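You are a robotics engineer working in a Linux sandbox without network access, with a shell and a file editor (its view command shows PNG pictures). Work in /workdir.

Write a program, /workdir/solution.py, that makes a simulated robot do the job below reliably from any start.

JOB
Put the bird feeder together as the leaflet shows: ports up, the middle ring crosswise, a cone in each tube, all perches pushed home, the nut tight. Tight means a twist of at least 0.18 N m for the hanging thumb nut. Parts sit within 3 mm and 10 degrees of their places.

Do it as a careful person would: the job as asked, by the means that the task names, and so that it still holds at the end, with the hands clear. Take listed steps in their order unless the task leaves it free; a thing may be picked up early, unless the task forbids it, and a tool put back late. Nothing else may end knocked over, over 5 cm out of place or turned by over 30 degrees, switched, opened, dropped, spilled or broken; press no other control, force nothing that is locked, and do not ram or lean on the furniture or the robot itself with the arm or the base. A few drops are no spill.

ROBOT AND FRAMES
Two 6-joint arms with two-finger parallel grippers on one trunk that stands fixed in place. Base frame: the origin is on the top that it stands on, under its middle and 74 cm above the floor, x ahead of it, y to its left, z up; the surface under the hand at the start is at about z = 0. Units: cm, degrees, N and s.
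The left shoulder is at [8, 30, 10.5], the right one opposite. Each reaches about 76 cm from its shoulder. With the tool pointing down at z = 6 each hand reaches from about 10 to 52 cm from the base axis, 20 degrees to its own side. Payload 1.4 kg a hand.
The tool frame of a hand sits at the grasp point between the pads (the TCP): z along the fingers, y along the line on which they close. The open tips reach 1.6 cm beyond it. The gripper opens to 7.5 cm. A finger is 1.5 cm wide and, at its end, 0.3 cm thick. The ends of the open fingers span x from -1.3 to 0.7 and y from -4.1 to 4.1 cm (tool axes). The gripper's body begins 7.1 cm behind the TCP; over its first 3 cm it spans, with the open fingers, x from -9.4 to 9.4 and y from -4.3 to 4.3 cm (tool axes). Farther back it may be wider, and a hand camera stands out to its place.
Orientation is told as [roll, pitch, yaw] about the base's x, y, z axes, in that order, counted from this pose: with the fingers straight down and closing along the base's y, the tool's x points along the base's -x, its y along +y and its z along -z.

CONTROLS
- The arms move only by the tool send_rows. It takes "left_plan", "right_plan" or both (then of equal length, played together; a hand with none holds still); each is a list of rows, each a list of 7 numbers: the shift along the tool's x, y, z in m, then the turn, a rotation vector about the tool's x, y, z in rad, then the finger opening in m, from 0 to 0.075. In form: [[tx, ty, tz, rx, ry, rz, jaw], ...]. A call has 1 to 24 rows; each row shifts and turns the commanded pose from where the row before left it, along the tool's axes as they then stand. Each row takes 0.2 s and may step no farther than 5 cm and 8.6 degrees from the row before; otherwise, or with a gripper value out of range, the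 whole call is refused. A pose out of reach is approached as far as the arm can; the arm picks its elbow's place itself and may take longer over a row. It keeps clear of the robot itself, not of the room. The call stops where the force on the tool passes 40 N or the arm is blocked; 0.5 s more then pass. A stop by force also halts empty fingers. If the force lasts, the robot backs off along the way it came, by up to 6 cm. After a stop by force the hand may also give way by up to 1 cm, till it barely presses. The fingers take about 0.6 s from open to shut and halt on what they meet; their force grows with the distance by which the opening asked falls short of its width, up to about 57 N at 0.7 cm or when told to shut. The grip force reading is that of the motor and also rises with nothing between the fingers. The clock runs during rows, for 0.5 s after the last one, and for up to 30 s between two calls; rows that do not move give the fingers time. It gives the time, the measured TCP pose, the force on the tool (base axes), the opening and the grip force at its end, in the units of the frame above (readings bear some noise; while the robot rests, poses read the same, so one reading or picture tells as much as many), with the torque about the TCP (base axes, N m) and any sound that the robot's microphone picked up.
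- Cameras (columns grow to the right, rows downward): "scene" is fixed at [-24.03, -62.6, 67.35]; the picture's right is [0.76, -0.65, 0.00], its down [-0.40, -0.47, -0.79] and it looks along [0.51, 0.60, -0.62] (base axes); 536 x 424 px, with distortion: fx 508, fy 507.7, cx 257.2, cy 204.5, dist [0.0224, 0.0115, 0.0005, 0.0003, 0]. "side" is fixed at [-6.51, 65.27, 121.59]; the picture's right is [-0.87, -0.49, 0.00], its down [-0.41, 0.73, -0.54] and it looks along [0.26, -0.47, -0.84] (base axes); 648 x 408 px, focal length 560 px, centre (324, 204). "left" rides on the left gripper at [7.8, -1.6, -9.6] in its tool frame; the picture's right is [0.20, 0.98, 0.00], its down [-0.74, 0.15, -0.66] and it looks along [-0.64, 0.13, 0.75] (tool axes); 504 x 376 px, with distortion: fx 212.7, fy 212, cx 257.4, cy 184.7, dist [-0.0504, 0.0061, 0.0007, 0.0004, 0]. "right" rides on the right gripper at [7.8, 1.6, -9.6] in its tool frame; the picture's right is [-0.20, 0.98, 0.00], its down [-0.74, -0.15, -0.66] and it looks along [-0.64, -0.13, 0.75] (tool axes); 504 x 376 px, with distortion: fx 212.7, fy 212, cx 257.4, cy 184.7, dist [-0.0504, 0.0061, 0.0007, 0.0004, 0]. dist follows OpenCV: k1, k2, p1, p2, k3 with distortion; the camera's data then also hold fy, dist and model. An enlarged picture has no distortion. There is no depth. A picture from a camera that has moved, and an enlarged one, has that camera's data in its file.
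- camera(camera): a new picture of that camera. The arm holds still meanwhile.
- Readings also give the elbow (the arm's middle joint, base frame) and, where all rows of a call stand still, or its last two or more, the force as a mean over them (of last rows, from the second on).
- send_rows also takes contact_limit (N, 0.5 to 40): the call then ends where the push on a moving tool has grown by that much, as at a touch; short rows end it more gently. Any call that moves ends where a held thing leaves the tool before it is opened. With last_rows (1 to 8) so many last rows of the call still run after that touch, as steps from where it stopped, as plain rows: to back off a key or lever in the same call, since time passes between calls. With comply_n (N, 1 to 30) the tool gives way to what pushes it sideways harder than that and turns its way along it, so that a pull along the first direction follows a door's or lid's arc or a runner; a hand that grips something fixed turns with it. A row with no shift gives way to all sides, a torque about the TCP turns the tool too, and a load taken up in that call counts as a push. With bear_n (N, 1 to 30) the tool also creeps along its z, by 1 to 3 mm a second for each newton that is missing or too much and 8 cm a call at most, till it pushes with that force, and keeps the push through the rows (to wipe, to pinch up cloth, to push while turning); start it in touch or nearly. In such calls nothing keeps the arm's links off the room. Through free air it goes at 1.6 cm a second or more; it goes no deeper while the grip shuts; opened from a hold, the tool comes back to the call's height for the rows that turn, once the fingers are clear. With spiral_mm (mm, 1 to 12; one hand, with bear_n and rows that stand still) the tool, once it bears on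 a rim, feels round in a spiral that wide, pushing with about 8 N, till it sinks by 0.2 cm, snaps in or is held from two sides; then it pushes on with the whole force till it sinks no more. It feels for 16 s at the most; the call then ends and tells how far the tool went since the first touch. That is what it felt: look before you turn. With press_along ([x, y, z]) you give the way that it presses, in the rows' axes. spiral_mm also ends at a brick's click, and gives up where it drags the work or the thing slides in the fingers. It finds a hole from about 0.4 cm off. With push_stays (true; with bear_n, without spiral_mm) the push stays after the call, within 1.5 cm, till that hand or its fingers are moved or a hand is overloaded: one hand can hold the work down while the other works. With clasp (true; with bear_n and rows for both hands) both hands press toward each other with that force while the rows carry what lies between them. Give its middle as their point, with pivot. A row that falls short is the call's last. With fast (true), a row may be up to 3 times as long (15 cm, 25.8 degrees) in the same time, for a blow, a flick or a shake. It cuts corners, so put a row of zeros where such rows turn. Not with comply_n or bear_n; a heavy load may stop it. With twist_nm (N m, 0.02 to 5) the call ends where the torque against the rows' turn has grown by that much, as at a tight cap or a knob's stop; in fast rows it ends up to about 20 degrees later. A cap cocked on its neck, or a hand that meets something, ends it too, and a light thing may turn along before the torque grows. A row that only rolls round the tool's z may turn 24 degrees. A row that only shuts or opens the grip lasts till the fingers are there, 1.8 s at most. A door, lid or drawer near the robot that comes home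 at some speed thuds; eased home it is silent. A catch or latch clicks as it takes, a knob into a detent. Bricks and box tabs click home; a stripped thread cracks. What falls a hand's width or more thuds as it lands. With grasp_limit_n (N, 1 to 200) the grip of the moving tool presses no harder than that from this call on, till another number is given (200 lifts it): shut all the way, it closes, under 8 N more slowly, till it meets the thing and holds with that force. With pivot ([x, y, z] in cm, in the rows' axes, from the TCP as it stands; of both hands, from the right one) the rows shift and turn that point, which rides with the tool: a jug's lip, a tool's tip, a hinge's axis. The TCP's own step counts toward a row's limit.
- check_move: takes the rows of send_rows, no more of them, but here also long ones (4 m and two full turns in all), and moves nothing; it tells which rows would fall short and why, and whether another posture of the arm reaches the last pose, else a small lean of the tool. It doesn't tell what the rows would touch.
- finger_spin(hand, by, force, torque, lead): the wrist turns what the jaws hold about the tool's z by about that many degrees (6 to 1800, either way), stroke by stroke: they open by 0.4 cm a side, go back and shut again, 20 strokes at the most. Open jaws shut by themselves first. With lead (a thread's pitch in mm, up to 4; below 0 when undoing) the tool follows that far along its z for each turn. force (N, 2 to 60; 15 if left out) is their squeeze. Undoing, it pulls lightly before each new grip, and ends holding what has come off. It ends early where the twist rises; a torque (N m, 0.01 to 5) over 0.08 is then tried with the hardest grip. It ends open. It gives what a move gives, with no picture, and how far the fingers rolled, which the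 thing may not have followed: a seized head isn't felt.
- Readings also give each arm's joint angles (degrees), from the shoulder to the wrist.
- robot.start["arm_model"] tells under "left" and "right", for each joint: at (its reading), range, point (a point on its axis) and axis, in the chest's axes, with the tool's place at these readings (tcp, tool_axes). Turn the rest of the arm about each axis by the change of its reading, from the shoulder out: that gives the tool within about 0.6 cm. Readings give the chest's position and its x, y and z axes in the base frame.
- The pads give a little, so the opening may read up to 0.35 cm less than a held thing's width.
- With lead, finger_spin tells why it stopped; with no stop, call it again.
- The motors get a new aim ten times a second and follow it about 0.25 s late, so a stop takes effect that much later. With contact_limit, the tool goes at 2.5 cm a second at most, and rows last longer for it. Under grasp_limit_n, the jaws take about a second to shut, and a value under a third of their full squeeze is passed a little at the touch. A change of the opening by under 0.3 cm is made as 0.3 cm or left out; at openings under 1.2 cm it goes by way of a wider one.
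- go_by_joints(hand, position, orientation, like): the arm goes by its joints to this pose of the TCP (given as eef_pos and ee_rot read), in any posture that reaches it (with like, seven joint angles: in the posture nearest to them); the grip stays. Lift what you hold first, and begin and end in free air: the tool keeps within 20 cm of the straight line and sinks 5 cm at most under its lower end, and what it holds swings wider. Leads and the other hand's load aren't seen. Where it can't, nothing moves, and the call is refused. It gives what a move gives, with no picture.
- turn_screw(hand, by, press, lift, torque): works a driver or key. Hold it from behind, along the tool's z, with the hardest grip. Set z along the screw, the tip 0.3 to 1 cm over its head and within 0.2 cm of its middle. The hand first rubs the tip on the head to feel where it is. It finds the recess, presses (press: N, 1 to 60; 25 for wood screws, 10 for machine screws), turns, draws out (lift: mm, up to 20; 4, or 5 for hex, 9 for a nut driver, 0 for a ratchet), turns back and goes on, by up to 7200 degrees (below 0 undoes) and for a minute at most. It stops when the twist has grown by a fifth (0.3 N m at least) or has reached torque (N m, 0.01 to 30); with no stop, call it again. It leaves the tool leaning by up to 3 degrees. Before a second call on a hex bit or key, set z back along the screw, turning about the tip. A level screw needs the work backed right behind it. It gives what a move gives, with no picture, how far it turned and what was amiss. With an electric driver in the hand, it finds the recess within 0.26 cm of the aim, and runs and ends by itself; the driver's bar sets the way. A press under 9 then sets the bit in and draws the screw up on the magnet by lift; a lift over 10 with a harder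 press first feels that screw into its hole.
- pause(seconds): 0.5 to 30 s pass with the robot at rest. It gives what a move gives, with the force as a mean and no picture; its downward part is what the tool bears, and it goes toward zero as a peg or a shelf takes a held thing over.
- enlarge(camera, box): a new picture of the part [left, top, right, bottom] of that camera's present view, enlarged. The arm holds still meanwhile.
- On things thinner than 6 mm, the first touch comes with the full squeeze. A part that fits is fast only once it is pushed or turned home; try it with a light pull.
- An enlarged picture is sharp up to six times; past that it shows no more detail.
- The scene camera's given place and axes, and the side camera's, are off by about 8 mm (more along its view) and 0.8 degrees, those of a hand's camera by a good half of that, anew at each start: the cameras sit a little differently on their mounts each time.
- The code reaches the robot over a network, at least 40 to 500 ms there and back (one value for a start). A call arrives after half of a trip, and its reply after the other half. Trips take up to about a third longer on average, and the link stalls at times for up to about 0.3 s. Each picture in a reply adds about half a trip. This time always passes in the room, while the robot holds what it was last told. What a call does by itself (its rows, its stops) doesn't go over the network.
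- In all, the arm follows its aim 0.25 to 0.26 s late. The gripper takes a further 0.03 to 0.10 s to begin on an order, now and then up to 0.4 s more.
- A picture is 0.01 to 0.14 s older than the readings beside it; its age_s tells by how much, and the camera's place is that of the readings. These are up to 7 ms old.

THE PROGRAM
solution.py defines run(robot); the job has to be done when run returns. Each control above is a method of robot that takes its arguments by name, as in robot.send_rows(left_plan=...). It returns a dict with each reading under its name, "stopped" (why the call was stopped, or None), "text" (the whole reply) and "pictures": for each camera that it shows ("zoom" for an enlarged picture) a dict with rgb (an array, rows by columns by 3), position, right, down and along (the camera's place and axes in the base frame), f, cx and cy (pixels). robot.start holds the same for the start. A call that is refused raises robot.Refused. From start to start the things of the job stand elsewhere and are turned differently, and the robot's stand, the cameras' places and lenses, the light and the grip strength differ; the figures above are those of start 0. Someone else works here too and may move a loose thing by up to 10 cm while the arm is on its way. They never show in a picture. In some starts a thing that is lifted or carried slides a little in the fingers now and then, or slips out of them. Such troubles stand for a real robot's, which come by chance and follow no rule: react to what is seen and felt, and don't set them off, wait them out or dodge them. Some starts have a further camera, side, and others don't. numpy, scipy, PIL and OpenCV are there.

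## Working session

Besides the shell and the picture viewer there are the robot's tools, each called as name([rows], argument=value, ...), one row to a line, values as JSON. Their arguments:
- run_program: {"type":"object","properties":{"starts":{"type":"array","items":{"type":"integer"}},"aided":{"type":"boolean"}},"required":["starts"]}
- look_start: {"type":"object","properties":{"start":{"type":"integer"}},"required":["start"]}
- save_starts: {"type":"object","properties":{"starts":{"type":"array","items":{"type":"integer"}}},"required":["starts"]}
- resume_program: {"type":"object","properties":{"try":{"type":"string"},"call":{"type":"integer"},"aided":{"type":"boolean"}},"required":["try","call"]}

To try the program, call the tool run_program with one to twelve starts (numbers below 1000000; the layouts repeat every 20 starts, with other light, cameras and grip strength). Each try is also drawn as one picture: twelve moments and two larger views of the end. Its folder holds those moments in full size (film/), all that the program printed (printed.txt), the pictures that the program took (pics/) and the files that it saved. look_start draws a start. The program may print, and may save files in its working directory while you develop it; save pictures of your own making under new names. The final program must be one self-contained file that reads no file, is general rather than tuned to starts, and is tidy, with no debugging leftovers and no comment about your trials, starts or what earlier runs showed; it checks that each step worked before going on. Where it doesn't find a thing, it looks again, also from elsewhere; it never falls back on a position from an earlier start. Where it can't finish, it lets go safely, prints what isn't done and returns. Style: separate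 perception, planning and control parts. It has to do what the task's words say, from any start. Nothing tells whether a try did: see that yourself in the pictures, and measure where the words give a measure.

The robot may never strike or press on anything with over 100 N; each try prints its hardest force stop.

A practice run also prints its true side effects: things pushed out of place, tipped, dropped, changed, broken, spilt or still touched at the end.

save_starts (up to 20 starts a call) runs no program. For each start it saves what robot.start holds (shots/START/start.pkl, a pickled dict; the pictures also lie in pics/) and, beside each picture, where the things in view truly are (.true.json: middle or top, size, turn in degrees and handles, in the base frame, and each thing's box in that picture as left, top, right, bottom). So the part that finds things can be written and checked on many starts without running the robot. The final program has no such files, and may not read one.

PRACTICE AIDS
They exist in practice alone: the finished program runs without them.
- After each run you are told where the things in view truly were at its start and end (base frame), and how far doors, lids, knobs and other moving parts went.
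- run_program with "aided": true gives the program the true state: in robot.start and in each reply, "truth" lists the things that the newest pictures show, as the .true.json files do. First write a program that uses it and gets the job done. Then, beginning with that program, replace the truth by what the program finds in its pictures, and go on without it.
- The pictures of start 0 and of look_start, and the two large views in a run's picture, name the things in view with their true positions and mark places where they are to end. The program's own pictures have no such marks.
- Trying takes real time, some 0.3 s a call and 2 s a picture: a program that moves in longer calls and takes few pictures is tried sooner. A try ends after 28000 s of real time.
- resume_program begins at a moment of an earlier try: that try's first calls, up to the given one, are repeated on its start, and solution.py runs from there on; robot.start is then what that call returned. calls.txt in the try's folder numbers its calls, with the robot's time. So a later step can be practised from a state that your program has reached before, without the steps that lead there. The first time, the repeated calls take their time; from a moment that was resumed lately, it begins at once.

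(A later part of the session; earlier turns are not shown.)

```bash
cd /workdir && cat src/20_camera.py src/30_fit.py
```

```text
# ======================================================================================
# Perception: pictures and the calibration of the arms
# ======================================================================================

def doubt(shifts, degrees):
    """How far a pose may be off, along and about three axes."""
    return np.r_[np.ones(3) * shifts, np.radians(np.ones(3) * degrees)]


CAMERA_DOUBT = doubt(0.7, 0.4)
VIEW_DOUBT = doubt(0.07, 0.15)
SURE = doubt(0.003, 0.01)


class View:
    """A picture with its lens and the pose of its camera (x right, y down, z ahead)."""

    def __init__(self, picture):
        self.rgb = np.ascontiguousarray(picture["rgb"], np.uint8)
        self.size = np.array(self.rgb.shape[1::-1])
        self.focal = np.array([picture["f"], picture.get("fy", picture["f"])], float)
        self.centre = np.array([picture["cx"], picture["cy"]], float) - 0.5
        self.lens = np.array(picture.get("dist", np.zeros(5)), float)
        axes = orthonormal([picture["right"], picture["down"], picture["along"]])
        self.pose = make_pose(axes, picture["position"])
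        self.hand = self.q = None       # the arm that carries the camera, and its joint readings
        self.blinds = []                # (shape, pose) of the fingers when it was taken
        self._ridges = {}

    @property
    def eye(self):
        return self.pose[:3, 3]

    def move(self, change):
        self.pose = change @ self.pose
        self.blinds = [(shape, change @ pose) for shape, pose in self.blinds[:3]] + self.blinds[3:]

    def project(self, points):
        local = (np.asarray(points) - self.eye) @ self.pose[:3, :3]
        depth = np.maximum(local[..., 2], 1e-3)
        x, y = np.clip(local[..., 0] / depth, -3, 3), np.clip(local[..., 1] / depth, -3, 3)
        k1, k2, p1, p2, k3 = self.lens
        r2 = x * x + y * y
        radial = 1 + r2 * (k1 + r2 * (k2 + r2 * k3))
        bent = [x * radial + 2 * p1 * x * y + p2 * (r2 + 2 * x * x),
                y * radial + 2 * p2 * x * y + p1 * (r2 + 2 * y * y)]
        return np.stack(bent, -1) * self.focal + self.centre

    def local_rays(self, pixels):
        bent = (np.reshape(pixels, (-1, 1, 2)) - self.centre) / self.focal
        flat = cv2.undistortPointsIter(bent, np.eye(3), self.lens, None, None, (3, 30, 1e-9))
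        return unit(np.c_[flat[:, 0], np.ones(len(flat))])

    def on_level(self, pixels, height):
        """Where the pixels' rays meet the level plane at that height."""
        rays = self.local_rays(pixels) @ self.pose[:3, :3].T
        return self.eye + rays * ((height - self.eye[2]) / np.minimum(rays[:, 2:], -1e-3))

    def shows(self, pixels, border=0):
        return np.all((pixels >= border) & (pixels <= self.size - 1 - border), axis=-1)

    def frame(self, points):
        """The part of the picture, of its own proportions, that holds the points."""
        pixels = np.clip(self.project(points), 0, self.size)
        half = self.size / 2 * np.clip(((np.ptp(pixels, axis=0) + 30) / self.size).max(), 1 / 6, 1)
        middle = np.clip((pixels.min(0) + pixels.max(0)) / 2, half, self.size - half)
        return [int(round(edge)) for edge in (*(middle - half), *(middle + half))]

    @cached_property
    def hsv(self):
        return cv2.cvtColor(cv2.GaussianBlur(np.float32(self.rgb / 255), (0, 0), 1), cv2.COLOR_RGB2HSV)

    @cached_property
    def free(self):
        """1 for each pixel that the camera's own fingers leave free, else 0."""
        free = np.ones(self.rgb.shape[:2], np.float32)
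        for shape, pose in self.blinds[:2]:
            for corners in self.project(transform(pose, shape.faces)):
                cv2.fillConvexPoly(free, np.int32(corners), 0)
        return cv2.erode(free, np.ones((5, 5)))

    @cached_property
    def edges(self):
        """Each pixel's colour gradient, as its size times (cos, sin) of twice its direction."""
        smooth = cv2.GaussianBlur(np.float32(self.rgb + 8.0) ** 0.7, (0, 0), 1.0)
        smooth = smooth @ np.float32([[0.6, 0.6, 0.6], [1.4, -1.4, 0], [0.8, 0.8, -1.6]]).T
        right, down = cv2.Scharr(smooth, -1, 1, 0), cv2.Scharr(smooth, -1, 0, 1)
        doubled = np.dstack([np.sum(right ** 2 - down ** 2, 2), 2 * np.sum(right * down, 2)])
        return doubled / np.sqrt(norm(doubled, axis=2, keepdims=True) + 1e-6)

    @cached_property
    def grain(self):
        """The strength of edges that are mere noise."""
        return max(2.5 * np.percentile(norm(self.edges[::3, ::3], axis=2), 20), 5)

    def ridges(self, width):
        """The crests of the edges, of strength 1 at most, fading off over so many pixels."""
        width = max(1, round(width))
        if width not in self._ridges:
            size = norm(self.edges, axis=2)
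            angle = np.arctan2(self.edges[..., 1], self.edges[..., 0]) / 2
            slopes = [np.int16(size * along) for along in (np.cos(angle), np.sin(angle))]
            crest = cv2.Canny(*slopes, 1.5 * self.grain, 2.5 * self.grain, L2gradient=True) > 0
            crest[0, 0] = True
            gap, nearest = cv2.distanceTransformWithLabels(np.uint8(~crest), cv2.DIST_L2, 3,
                                                           labelType=cv2.DIST_LABEL_PIXEL)
            crests = self.edges[crest] / (size[crest, None] + 0.5 * self.grain)
            fading = np.exp(-0.25 * (gap[..., None] / width) ** 2)
            self._ridges[width] = np.float32(crests[nearest - 1] * fading)
        return self._ridges[width]


def find_features(view):
    """Rays (camera axes) and descriptors of the picture's features."""
    grey = cv2.cvtColor(view.rgb, cv2.COLOR_RGB2GRAY)
    points, descriptors = cv2.SIFT_create(1200, contrastThreshold=0.02).detectAndCompute(grey, None)
    if len(points) < 2:
        return np.zeros((0, 3)), np.zeros((0, 128))
    rays = view.local_rays(np.array([point.pt for point in points]) - 0.25)
    return rays, np.sqrt(descriptors / descriptors.sum(1, keepdims=True))


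def match_features(first, second):
    """Pairs of rays that see the same spot of the room from two places."""
    if min(len(first[0]), len(second[0])) < 20:
        return None
    likeness = first[1] @ second[1].T
    best = likeness.argmax(1)
    gaps = np.sqrt(np.maximum(2 - 2 * np.partition(likeness, -2, axis=1)[:, -2:], 0))
    sure = (gaps[:, 1] < 0.8 * gaps[:, 0]) & (likeness.argmax(0)[best] == np.arange(len(best)))
    sure &= norm(first[0] - second[0][best], axis=1) > 0.015       # not riding with the camera
    a, b = first[0][sure], second[0][best[sure]]
    if len(a) < 14:
        return None
    _, fits = cv2.findEssentialMat(a[:, :2] / a[:, 2:], b[:, :2] / b[:, 2:], np.eye(3),
                                   cv2.RANSAC, 0.999, 0.006, 300)
    if fits is None or fits.sum() < 12:
        return None
    return a[fits[:, 0] > 0], b[fits[:, 0] > 0]


def epipolar_system(pose_a, pose_b, rays_a, rays_b, scale):
    """Normal equations in two cameras' steps that bring matched rays to meet, and their misses."""
    a, b = rays_a @ pose_a[:3, :3].T, rays_b @ pose_b[:3, :3].T
    baseline = pose_b[:3, 3] - pose_a[:3, 3]
    across_a, across_b = np.cross(baseline, a), np.cross(baseline, b)
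    size = np.sqrt(np.sum(across_a ** 2 + across_b ** 2, 1, keepdims=True))
    miss = np.sum(across_a * b, 1, keepdims=True) / size
    by_shift = np.cross(a, b) - miss / size * (np.cross(a, across_a) + np.cross(b, across_b))
    weight = 1 / np.hypot(2 * scale, 2 * miss)
    rows = np.c_[-by_shift, np.cross(across_b, a), by_shift, np.cross(b, across_a)] * weight / size
    return rows.T @ rows, rows.T @ (miss * weight)[:, 0], miss[:, 0]


def match_views(views):
    """(first view, second view, matched rays) for all pairs of views that overlap."""
    features = [find_features(view) for view in views]
    pairs = [(i, j, match_features(features[i], features[j]))
             for i, j in itertools.combinations(range(len(views)), 2)]
    return [(i, j, rays) for i, j, rays in pairs if rays is not None]


def calibrate_arms(arms, views, pairs):
    """Finds what the readings of each arm are off by, such that all the hands' views agree.

    Returns, for each arm, the joints' offsets, the camera's pose on the tool and the shift of the
    arm's foot.
    """
    if len(pairs) < max(len(views), 20):
        raise Trouble("too few views overlap to calibrate the arms")
    arm_doubt = np.r_[np.radians([2, 1, 1, 4, 4, 4]), CAMERA_DOUBT, [1.5, 1.5, 0.4]]
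    play = np.radians([0.1, 0.05, 0.05, 0.05, 0.1, 0.1])
    stiffness = np.r_[np.tile(arm_doubt, len(arms)), np.tile(play, len(views))] ** -2
    values = np.zeros(len(stiffness))
    by_arm, by_view = values[:15 * len(arms)].reshape(-1, 15), values[15 * len(arms):].reshape(-1, 6)
    for scale in np.r_[np.geomspace(0.05, 0.0015, 12), [0.0015] * 12]:
        poses, chain_rule = [], np.zeros((len(views), 6, len(values)))
        for i, view in enumerate(views):
            k = [arm.name for arm in arms].index(view.hand)
            chain, mount = arms[k].motors, nudged(arms[k].mount, by_arm[k, 6:12])
            q = view.q + by_arm[k, :6] + chain.sag(view.q) + by_view[i]
            pose, by_joint = chain.jacobian(q, mount)
            poses.append(shift(by_arm[k, 12:]) @ pose)
            by_mount = np.kron(np.eye(2), pose[:3, :3] @ mount[:3, :3].T)
            chain_rule[i, :, 15 * k:15 * k + 15] = np.c_[by_joint, by_mount, np.eye(6, 3)]
            chain_rule[i, :, 15 * len(arms) + 6 * i:][:, :6] = by_joint
        curvature, slope, misses = np.zeros((6 * len(views),) * 2), np.zeros(6 * len(views)), []
        for i, j, rays in pairs:
            block, pull, miss = epipolar_system(poses[i], poses[j], *rays, scale)
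            places = np.r_[6 * i:6 * i + 6, 6 * j:6 * j + 6]
            curvature[np.ix_(places, places)] += block
            slope[places] += pull
            misses.append(miss)
        chain_rule = chain_rule.reshape(-1, len(values))
        values -= np.linalg.solve(chain_rule.T @ curvature @ chain_rule + np.diag(stiffness),
                                  chain_rule.T @ slope + stiffness * values)
    print("cal", len(pairs), np.degrees(np.median(np.abs(np.concatenate(misses)))).round(3), np.degrees(by_view.std(0)), *[f"\n   {np.degrees(v[:6])} {v[6:9]} {np.degrees(v[9:12])} {v[12:]}" for v in by_arm])  # DEV
    if np.median(np.abs(np.concatenate(misses))) > 0.003:
        raise Trouble("the views don't agree on a calibration of the arms")
    return [(v[:6], nudged(arm.mount, v[6:12]), v[12:]) for arm, v in zip(arms, by_arm)]


def triangulate(views, pairs):
    """The spots of the room where matched rays meet at a fair angle."""
    spots = []
    for i, j, rays in pairs:
        a, b = rays[0] @ views[i].pose[:3, :3].T, rays[1] @ views[j].pose[:3, :3].T
        baseline, normal = views[j].eye - views[i].eye, np.cross(a, b)
        depth = np.sum(np.cross(baseline, b) * normal, 1) / np.sum(normal ** 2, 1)
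        good = (norm(normal, axis=1) > 0.2) & (depth > 12) & (np.abs(unit(normal) @ baseline) < 0.3)
        spots.append((views[i].eye + a * depth[:, None])[good])
    return np.concatenate(spots)


# ======================================================================================
# Perception: fitting shapes to the edges in pictures
# ======================================================================================

@dataclass(eq=False)
class Guess:
    """Where a shape is thought to be. Its doubt counts along the given axes."""
    shape: Shape
    pose: np.ndarray
    doubt: np.ndarray
    axes: np.ndarray = field(default_factory=lambda: np.eye(3))
    support: float = 0.0                # the share of its edges that the pictures show


def unhidden(points, view, blinds):
    """Which points are in the picture with none of the (shape, pose) in front of them."""
    seen = view.shows(view.project(points), 2) & ((points - view.eye) @ view.pose[:3, 2] > 1)
    for shape, pose in blinds:
        back = inverse(pose)
        seen[seen] = ~shape.hides(transform(back, points[seen]), transform(back, view.eye))
    return seen


def visible_marks(shape, pose, view, others=(), most=400):
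    marks = shape.outline(transform(inverse(pose), view.eye))
    marks = marks[view.shows(view.project(transform(pose, shape.marks[marks])))]
    marks = np.random.default_rng(0).permutation(marks)[:most]
    blinds = [*view.blinds, *others, (shape, pose)]
    return marks[unhidden(transform(pose, shape.marks[marks]), view, blinds)]


def project_marks(shape, pose, marks, view):
    """Their places, their pixels, the edges' normals there, and the pixels along these per cm."""
    points, tangents = transform(pose, shape.marks[marks]), shape.tangents[marks] @ pose[:3, :3].T
    pixels = view.project(points)
    normals = unit(view.project(points + 0.01 * tangents) - pixels)[:, ::-1] * [1, -1]
    across = unit(np.cross(points - view.eye, tangents))
    gain = np.sum((view.project(points + 0.01 * across) - pixels) * normals, 1) / 0.01
    return points, pixels, normals, across * gain[:, None]


def read_pixels(image, pixels):
    return cv2.remap(image, pixels.astype(np.float32), None, cv2.INTER_LINEAR)


def edge_strength(edges, pixels, normals):
    """For rows of pixels, each row with one normal: how strong an edge runs across it."""
    doubled = np.c_[normals[:, 0] ** 2 - normals[:, 1] ** 2, 2 * normals[:, 0] * normals[:, 1]]
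    return np.einsum("nkd,nd->nk", read_pixels(edges, pixels), doubled)


def nearest_edges(view, pixels, normals, reach):
    """How many pixels along each normal the likeliest edge lies, and how sure that is."""
    span = np.ceil(min(2.5 * reach.max(), 40)) + 1
    steps = np.arange(-span, span + 1)
    across = pixels[:, None] + steps[:, None] * normals[:, None]
    along = normals[:, None, ::-1] * [1, -1]
    line = sum(edge_strength(view.edges, across + k * along, normals) for k in (-2.5, 0, 2.5)) / 2
    before, here, after = line[:, :-2], line[:, 1:-1], line[:, 2:]
    peak = (here >= before) & (here > after) & (here > view.grain)
    offsets = steps[1:-1] + (after - before) / np.where(peak, 4 * here - 2 * before - 2 * after, 1e9)
    sureness = np.where(peak, 1 - view.grain / np.maximum(here, view.grain), 0)
    sureness *= np.exp(-0.5 * (offsets / reach[:, None]) ** 2)
    best = np.arange(len(pixels)), sureness.argmax(1)
    return offsets[best], sureness[best]


def fit(guesses, views, reach=0.15, view_doubts=None):
    """Moves the guesses till their edges lie on those in the views, from about reach cm off."""
    bodies = [*guesses, *views]
    starts = [body.pose for body in bodies]
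    axes = [np.kron(np.eye(2), guess.axes) for guess in guesses] + [np.eye(6)] * len(views)
    view_doubts = view_doubts or [VIEW_DOUBT if len(views) > 1 else SURE] * len(views)
    stiffness = np.concatenate([guess.doubt for guess in guesses] + view_doubts) ** -2
    steps = np.zeros((len(bodies), 6))
    pairs = list(itertools.product(enumerate(guesses), enumerate(views, len(guesses))))
    for lap, slack in enumerate(np.r_[np.geomspace(reach, 0.02, 9), 0.02, 0.02, 0.02]):
        if lap % 6 == 0:
            marks = [visible_marks(guess.shape, guess.pose, view,
                                   [(other.shape, other.pose) for other in guesses if other is not guess])
                     for (_, guess), (_, view) in pairs]
        curvature, slope = np.diag(stiffness), -stiffness * steps.ravel()
        found, sought = np.zeros((2, len(guesses)))
        for ((i, guess), (j, view)), chosen in zip(pairs, marks):
            if len(chosen) < 3:
                continue
            points, pixels, normals, gains = project_marks(guess.shape, guess.pose, chosen, view)
            spread = np.hypot(slack * norm(gains, axis=1), 0.9)
            offsets, sureness = nearest_edges(view, pixels, normals, spread)
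            rows = np.zeros((len(chosen), *steps.shape))
            rows[:, i] = np.c_[gains, np.cross(points - guess.pose[:3, 3], gains)] @ axes[i]
            rows[:, j] = -np.c_[gains, np.cross(points - view.eye, gains)]
            rows = rows.reshape(len(chosen), -1)
            weighted = rows.T * sureness / spread ** 2 * min(1, 60 / len(chosen))
            curvature, slope = curvature + weighted @ rows, slope + weighted @ offsets
            found[i], sought[i] = found[i] + sureness.sum(), sought[i] + len(chosen)
        steps += np.linalg.solve(curvature, slope).reshape(steps.shape)
        for body, start, frame, step in zip(bodies, starts, axes, steps):
            body.pose = nudged(start, frame @ step)
    for guess, share in zip(guesses, found / np.maximum(sought, 20)):
        guess.support = share
    DEV.fit(guesses, views, marks)  # DEV
    for view, start in zip(views, starts[len(guesses):]):
        view.pose = start


def scan(shape, pose, views, offsets, blur, most=150):
    """How well the shape's edges meet those in the views when it is shifted by each offset."""
    total, count = np.zeros(len(offsets)), 0
    for view in views:
        marks = visible_marks(shape, pose, view, most=most)
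        if len(marks) > 2:
            points, _, normals, gains = project_marks(shape, pose, marks, view)
            ridges = view.ridges(blur * np.median(norm(gains, axis=1)))
            strength = edge_strength(ridges, view.project(points[:, None] + offsets), normals)
            total, count = total + np.sum(np.maximum(strength, 0) ** 2, 0), count + len(marks)
    return total / max(count, 20)


def lattice(first, second, radius, step):
    """Offsets on a square grid along two directions."""
    ticks = np.arange(-int(radius / step), int(radius / step) + 1) * step
    return (ticks[:, None, None] * first + ticks[:, None] * second).reshape(-1, 3)


def slab(radius, step):
    """Offsets on three level grids, close over each other."""
    return np.concatenate([lattice(X, Y, radius, step) + height * Z for height in (-0.24, 0, 0.24)])


def cube(radius, step):
    ticks = np.arange(-round(radius / step), round(radius / step) + 1) * step
    return np.array(list(itertools.product(ticks, repeat=3)))


def best_match(shape, poses, views, offsets, blur, loyalty=0.0):
    """The score and the pose that the views bear out best, of the poses shifted by the offsets.

    With loyalty, the first pose as it stands wins unless another is better by that share.
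    """
    matches, lengths = [], norm(offsets, axis=1)
    for pose in poses:
        strangeness = np.maximum(np.sqrt(lengths / max(lengths.max(), 0.1)), 0.4 * bool(matches))
        scores = scan(shape, pose, views, offsets, blur) * (1 - loyalty * strangeness)
        matches.append((scores.max(), shift(offsets[scores.argmax()]) @ pose))
    return max(matches, key=lambda match: match[0])
```

```bash
cd /workdir && cat src/40_find.py
```

```text
# ======================================================================================
# Perception: finding the things
# ======================================================================================

CELL = 0.25
TABLE = np.dstack([*np.mgrid[4:62:CELL, -76:76:CELL], np.zeros((232, 608))])
TEAL = (165, 0.08, 0.45), (205, 0.34, 1)
STANDING = doubt([0.5, 0.5, 0.15], [1, 1, 8])
RESTING = doubt([0.5, 0.5, 0.25], [0.3, 0.3, 6])
UPRIGHT = doubt([0.5, 0.5, 0.25], 0.3)
IN_HAND = doubt([0.3, 0.1, 0.3], [3, 6, 5])


def coloured(view, colour):
    """1 for each pixel of that colour, else 0."""
    return np.float32(cv2.inRange(view.hsv, *map(np.float32, colour)) > 0)


def colour_map(views, colour, height):
    """For each cell of the table, the share of the views that show the colour at that height."""
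    cells, votes, weights = TABLE + height * Z, 0, 0
    for view in views:
        pixels, rays = view.project(cells), view.eye - cells
        weight = read_pixels(view.free, pixels) * (-rays @ view.pose[:3, 2] > 1)
        weight *= np.maximum(rays[..., 2], 0) / norm(rays, axis=2) ** 3 * view.focal[0] ** 2
        votes, weights = votes + weight * read_pixels(coloured(view, colour), pixels), weights + weight
    return np.float32(votes / (weights + 2))


def spot_dish(views):
    """Roughly where the base stands, by its wide green dish; None if no view shows it."""
    window = round(1.4 * DISH_RADIUS / CELL)
    share = cv2.blur(colour_map(views, BASE.colour, 1.2), (window, window))
    share[(TABLE[..., 0] < 12) | (TABLE[..., 0] > 52) | (np.abs(TABLE[..., 1]) > 45)] = 0
    print("dish", share.max())  # DEV
    return TABLE.reshape(-1, 3)[share.argmax()] if share.max() > 0.45 else None


def find_trays(views):
    """The corners of each tray, anticlockwise."""
    teal = np.uint8(colour_map(views, TEAL, TRAY_RIM - 0.2) > 0.5)
    teal = cv2.morphologyEx(teal, cv2.MORPH_CLOSE, np.ones((3, 3)))
    trays = []
    for outline in cv2.findContours(teal.T.copy(), cv2.RETR_EXTERNAL, cv2.CHAIN_APPROX_SIMPLE)[0]:
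        if cv2.contourArea(outline) * CELL ** 2 > 300:
            trays.append(TABLE[0, 0, :2] + CELL * cv2.boxPoints(cv2.minAreaRect(outline)))
    return trays


def colour_spots(kind, views):
    """Places where something of the kind's colour and size lies, the likeliest first."""
    share = colour_map(views, kind.colour, TRAY_FLOOR + transform(kind.rests[0], kind.middle)[2])
    wider = round((2 * kind.radius + 1.5) / CELL)
    share = cv2.morphologyEx(share, cv2.MORPH_TOPHAT, np.ones((wider, wider)))
    share = cv2.GaussianBlur(share, (0, 0), 0.5 * kind.span / CELL)
    peaks = (share == cv2.dilate(share, np.ones((9, 9)))) & (share > 0.25 * kind.radius / kind.span)
    return TABLE[peaks][np.argsort(-share[peaks])]


def best_views(views, point, count):
    """The views that show the point in most detail."""
    showing = [view for view in views if unhidden(point[None], view, view.blinds)[0]]
    return sorted(showing, key=lambda view: norm(point - view.eye) / view.focal[0])[:count]


def ways_to_lie(kind, rests, spot):
    return [shift(spot) @ turn(Z, yaw) @ rest for rest in rests
            for yaw in range(0, kind.period if rest[2, 2] == 1 else 180 if kind in (PERCH, TUBE) else 360, 10)]


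def match_near(kind, rests, spot, views, radius):
    """How well the views show such a part lying within radius of the spot, and its pose."""
    step = np.clip(kind.radius / 6, 0.2, 0.3)
    return best_match(kind.shape, ways_to_lie(kind, rests, spot), views, lattice(X, Y, radius, step), 0.6 * step)


def loop_score(pose, views):
    """How well the views show the wire loop on a nut in that pose."""
    whole = NUT.shape.joined(LOOP)
    loop = whole.only(whole.marks[:, 2] > NUT.height + 0.5)
    return best_match(loop, [pose @ turn(Z, roll) for roll in range(0, 180, 10)], views, cube(0.1, 0.1), 0.05)[0]


def find_loose_nut(spot, views):
    """A guess, from close views, at the way in which the nut lies near the spot."""
    matches = [best_match(NUT.shape, [pose], views, slab(1.8, 0.15), 0.1) for pose in ways_to_lie(NUT, NUT.rests, spot)]
    guesses = [Guess(NUT.shape, pose, RESTING) for _, pose in sorted(matches, key=lambda match: -match[0])[:8]]
    for guess in guesses:
        fit([guess], views)
    best = max(guesses, key=lambda guess: guess.support)
    flipped = Guess(NUT.shape, best.pose @ shift(2 * Z) @ turn(X, 180), RESTING)
    fit([flipped], views)
    print("   resting", [(round(heading(g.pose[:3, 2])) if abs(g.pose[2, 2]) < 0.9 else "up", round(float(g.support), 2), round(float(loop_score(g.pose, views)), 2)) for g in (best, flipped)])  # DEV
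    return max(best, flipped, key=lambda guess: guess.support + loop_score(guess.pose, views))


def tint(kind, pose, views):
    """The share of such a part's surface that has its colour in the views."""
    points, shares = transform(pose, kind.shape.sample(300)), [np.zeros(1)]
    for view in views:
        pixels = view.project(points[unhidden(points, view, [*view.blinds, (kind.shape, pose)])])
        if len(pixels):
            shares.append(read_pixels(coloured(view, kind.colour), pixels[None])[0])
    return np.concatenate(shares).mean()


def seek(kind, rests, views, scene, count):
    """Guesses at so many parts of the kind, apart from the known parts, the best first."""
    if kind is TUBE:
        spots, radius = TABLE[::24, ::24].reshape(-1, 3), 3.2
        spots = spots[scene.inside_trays(spots) > -1]
    else:
        spots, radius = colour_spots(kind, views)[:count + 8], 1
    matches = [match_near(kind, rests, spot, best_views(views, spot + Z, 4), radius)
               for spot in spots + scene.level(spots)[:, None] * Z if scene.vacant(spot + Z, -radius)]
    found = []
    for _, pose in sorted(matches, key=lambda match: -match[0]):
        middle = transform(pose, kind.middle)
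        apart = all(norm(transform(other.pose, kind.middle) - middle) > 1.5 * kind.radius for other in found)
        if len(found) < count + 2 and apart and scene.vacant(middle, 0.5 * kind.radius):
            found.append(Guess(kind.shape, pose, STANDING))
            fit(found[-1:], best_views(views, middle, 5))
    tints = {guess: tint(kind, guess.pose, best_views(views, guess.pose[:3, 3] + Z, 5)) for guess in found}
    found.sort(key=lambda guess: -guess.support - 0.5 * tints[guess])
    print("  seek", kind.name, " ".join("%.2f/%.2f(%.1f %.1f %.2f)" % (g.support, tints[g], *transform(g.pose, kind.middle)) for g in found))  # DEV
    return [guess for guess in found if guess.support > kind.proof and tints[guess] > 0.25][:count]


def find_leaflet(spots):
    """Points all over the upright board that most of the high spots lie on; None without one."""
    spots = spots[(spots[:, 2] > 3) & (spots[:, 2] < 35) & (spots[:, 0] > 35) & (spots[:, 0] < 75)]
    chance, best = np.random.default_rng(0), spots[:0]
    for _ in range(300 * (len(spots) > 60)):
        a, b, c = chance.choice(spots, 3, replace=False)
        normal = unit(np.cross(b - a, c - a))
        if abs(normal[0]) > 0.6:
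            best = max(best, spots[np.abs((spots - a) @ normal) < 0.7], key=len)
    if len(best) < 60:
        return None
    normal = np.linalg.svd(best - best.mean(0), full_matrices=False)[2][2]
    across = unit(np.cross(Z, normal))
    up = np.cross(normal, across)
    foot = best.mean(0) - up * best.mean(0)[2] / up[2]
    left, right = np.percentile((best - foot) @ across, [2, 98])
    print("leaflet", len(spots), len(best), foot, up, left, right)  # DEV
    return np.array([foot + a * across + b * up
                     for a in np.arange(left - 6, right + 7, 1.5) for b in np.arange(0, 36, 1.5)])


def find_base(views, lean):
    """The pose of the base, free to lean by about so many degrees."""
    spot = spot_dish(views)
    if spot is not None:
        views = list(dict.fromkeys(best_views(views, spot + Z, 5) + best_views(views, spot + 22 * Z, 4)))
        guess = Guess(BASE.shape, match_near(BASE, BASE.rests, spot, views, 2)[1], doubt(1, [lean, lean, 8]))
        fit([guess], views, 0.4)
        print("  base", guess.pose[:3, 3], round(guess.support, 2))  # DEV
        if guess.support > BASE.proof:
            return guess.pose
    raise Trouble("the hands' views don't show the base")


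def table_tilt(scene):
    """The change of frame that brings the parts, as they were seen, to lie on the level table."""
    middles = np.array([part.middle for part in scene.parts])
    rise = [part.middle[2] - transform(scene.rested(part.kind, part.pose), part.kind.middle)[2]
            for part in scene.parts]
    rows = np.c_[middles[:, :2], np.ones(len(rise))]
    slope = np.linalg.solve(rows.T @ rows + np.diag([10, 10, 0]), rows.T @ rise)
    print("level", np.degrees(slope[:2]), slope[2].round(2), rise - rows @ slope)  # DEV
    return nudged(np.eye(4), np.array([0, 0, -slope[2], -slope[1], slope[0], 0]))


def spins(part, angles):
    """The part's pose, and the same turned about the vertical by these angles where that shows."""
    angles = angles if part.kind.period > 1 or abs(part.place[2, 2]) < 0.9 else ()
    return [shift(part.middle) @ turn(Z, angle) @ shift(-part.middle) @ part.place for angle in (0, *angles)]


def find_lying(part, view):
    """A guess at a part that lies about where it was seen before."""
    _, pose = best_match(part.kind.shape, spins(part, (-10, -5, 5, 10)), [view], slab(1.5, 0.12), 0.08, 0.1)
    guess = Guess(part.kind.shape, pose, RESTING)
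    fit([guess], [view], 0.1)
    print("   lying", part.kind.name, difference(guess.pose, part.place) / doubt(1, 1), "%.2f/%.2f" % (guess.support, tint(part.kind, guess.pose, [view])))  # DEV
    return guess


def find_stack(base, views, radius=1.5, angle=16):
    """A guess at the base with what is on it, shifted and turned by so much at most."""
    shape = base.kind.shape
    guess = Guess(shape, best_match(shape, [base.place], views, slab(radius, 0.14), 0.09, 0.1)[1], UPRIGHT)
    fit([guess], views, 0.12)
    if base.kind is not BASE:
        perches = shape.only((norm(shape.marks[:, :2], axis=1) > 3) & (np.abs(shape.marks[:, 2] - 9) < 7))
        poses = [guess.pose @ turn(Z, yaw) for yaw in sorted(range(-angle, angle + 1), key=abs)]
        guess.pose = best_match(perches, poses, views, lattice(X, Y, 0.1, 0.1), 0.08, 0.15)[1]
        fit([guess], views, 0.08)
    print("   stack", difference(guess.pose, base.place) / doubt(1, 1), "%.2f" % guess.support)  # DEV
    return guess


def match_held(part, view):
    """The pose of a part that may have slid or turned in the fingers, by its own hand's view."""
    tool, shape = part.carrier.place, part.kind.shape
    pivot = tool @ shift(FINGER_TIPS)
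    poses = [pivot @ turn(Y, pitch) @ inverse(pivot) @ part.place @ turn(Z, spin)
             for pitch in (0, -6, 6, -12, 12) for spin in ((0, -4, 4, -8, 8) if part.kind.period > 1 else (0,))]
    return best_match(shape, poses, [view], lattice(tool[:3, 0], tool[:3, 2], 1.0, 0.1), 0.07, 0.25)[1]


def find_held(part, view):
    guess = Guess(part.kind.shape, match_held(part, view), IN_HAND, part.carrier.place[:3, :3])
    fit([guess], [view], 0.1)
    print("   held", part.kind.name, difference(inverse(part.carrier.place) @ guess.pose, part.pose) / doubt(1, 1), "%.2f/%.2f" % (guess.support, tint(part.kind, guess.pose, [view])), part.carrier.width)  # DEV
    return guess


def relate(part, target, own_view, other_view, loose=True):
    """Sees a held part and its target in two views: that of its own hand and that of the other.

    The two arms' reckonings differ a little, so the target is told in that of the part's arm.
    A part that is still loose of its target may have slid in the fingers. Returns the guesses at both.
    """
    offsets = cube(0.96, 0.12)
    pose = match_held(part, own_view) if loose else part.place
    if target.carrier:
        target_pose = match_held(target, other_view)
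    else:
        _, target_pose = best_match(target.kind.shape, [target.place], [other_view],
                                    lattice(X, Y, 1.2, 0.12), 0.07, 0.15)
    scores = (scan(part.kind.shape, pose, [other_view], offsets, 0.07)
              + scan(target.kind.shape, target_pose, [own_view], -offsets, 0.07))
    offset = offsets[np.argmax(scores * (1 - 0.2 * np.sum(offsets ** 2, 1)))]
    other_view.move(shift(-offset))
    axes = np.linalg.svd(unit(pose[:3, 3] - own_view.eye)[None])[2].T
    guesses = [Guess(part.kind.shape, pose, doubt([0.2, 0.02, 0.02], [0.3, 1, 1]) * (1 if loose else 0.3), axes),
               Guess(target.kind.shape, shift(-offset) @ target_pose, doubt(0.3, 1 if target.carrier else 0.4))]
    fit(guesses, [own_view, other_view], 0.08, [SURE, doubt(0.3, 0.4)])
    print("      relate", offset, scores.max().round(2), np.array([g.support for g in guesses]), difference(guesses[0].pose, part.place) / doubt(1, 1))  # DEV
    return guesses


def perch_depth(ring, side, view):
    """How deep a perch is in the ring's socket, by a view from its side; None if there is none."""
    offsets = cube(1, 0.14)
    whole = ring.kind.shape.joined(PERCH.shape, socket_pose(side, SOCKET_DEPTH))
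    guess = Guess(whole, best_match(whole, [ring.place], [view], offsets, 0.08, 0.1)[1], doubt(0.3, 1))
    fit([guess], [view], 0.1)
    mouth = guess.pose @ socket_pose(side, 0)
    axis = mouth[:3, 2]
    offsets = lattice(axis, 0.2 * unit(np.cross(axis, ring.middle - view.eye)), 1.0, 0.04) - 0.8 * axis
    score, pose = best_match(PERCH_END, [mouth], [view], offsets, 0.04)
    print("   depth", round(guess.support, 2), round(score, 2), (inverse(mouth) @ pose)[:3, 3])  # DEV
    return -(inverse(mouth) @ pose)[2, 3] if score > 0.25 else None


def find_threaded(part, base, views):
    """A guess at a part that may be anywhere on the rod above its present pose."""
    for view in views:
        view.move(base.place @ inverse(find_stack(base, [view], angle=0).pose))
    rise = np.arange(-0.3, ROD_TOP - part.place[2, 3], 0.15)
    offsets = (lattice(X, Y, 0.3, 0.15) + rise[:, None, None] * Z).reshape(-1, 3)
    leans = [shift(part.middle) @ turn(direction(azimuth), lean) @ shift(-part.middle) @ part.place
             for azimuth in range(0, 360, 45) for lean in (7, 15)]
    _, pose = best_match(part.kind.shape, spins(part, (-5, 5)) + leans, views, offsets, 0.08, 0.25)
    guesses = [Guess(part.kind.shape, pose, doubt(0.2, 3)), Guess(base.kind.shape, base.place, SURE)]
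    fit(guesses, views, 0.1, [doubt(0.2, 0.3)] * len(views))
    e = inverse(part.place) @ guesses[0].pose; print("   seated", e[:3, 3], np.degrees(e[:2, 2]), round(heading(e[:3, 0])), np.array([g.support for g in guesses]))  # DEV
    return guesses[0]


def is_seated(kind, error):
    """Whether a part that is seen that far off its seat is in its place."""
    if kind in (ROOF, WASHER, NUT): return True  # DEV
    return (norm(transform(error, kind.middle)[:2]) < 0.28 and error[2, 3] < (0.6 if kind is NUT else 0.2)
            and angle_between(error[:3, 2], Z) < 7 and abs(wrapped(heading(error[:3, 0]), kind.period)) < 30)


def find_screwed_nut(spot, views):
    """A guess at the nut on the rod's thread, near the spot."""
    guess = Guess(NUT.shape, best_match(NUT.shape, [shift(spot)], views, cube(1.2, 0.12), 0.07, 0.1)[1], doubt(0.3, 2))
    fit([guess], views, 0.1)
    print("   nut", guess.pose[:3, 3], np.degrees(guess.pose[:2, 2]), round(guess.support, 2))  # DEV
    return guess


def base_shift(base, view):
    """Where the view shows the base, if that is plainly not where it was; else None."""
    near, _ = best_match(base.kind.shape, [base.place], [view], lattice(X, Y, 2 if view.hand else 3.25, 0.25), 0.15)
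    far, pose = best_match(base.kind.shape, [base.place], [view], lattice(X, Y, 12, 0.3), 0.15)
    DEV.notes.append(("shift", DEV.calls, view.hand, near, far, pose[:3, 3] - base.place[:3, 3]))  # DEV
    return pose if far > 1.3 * near + 0.05 else None
```

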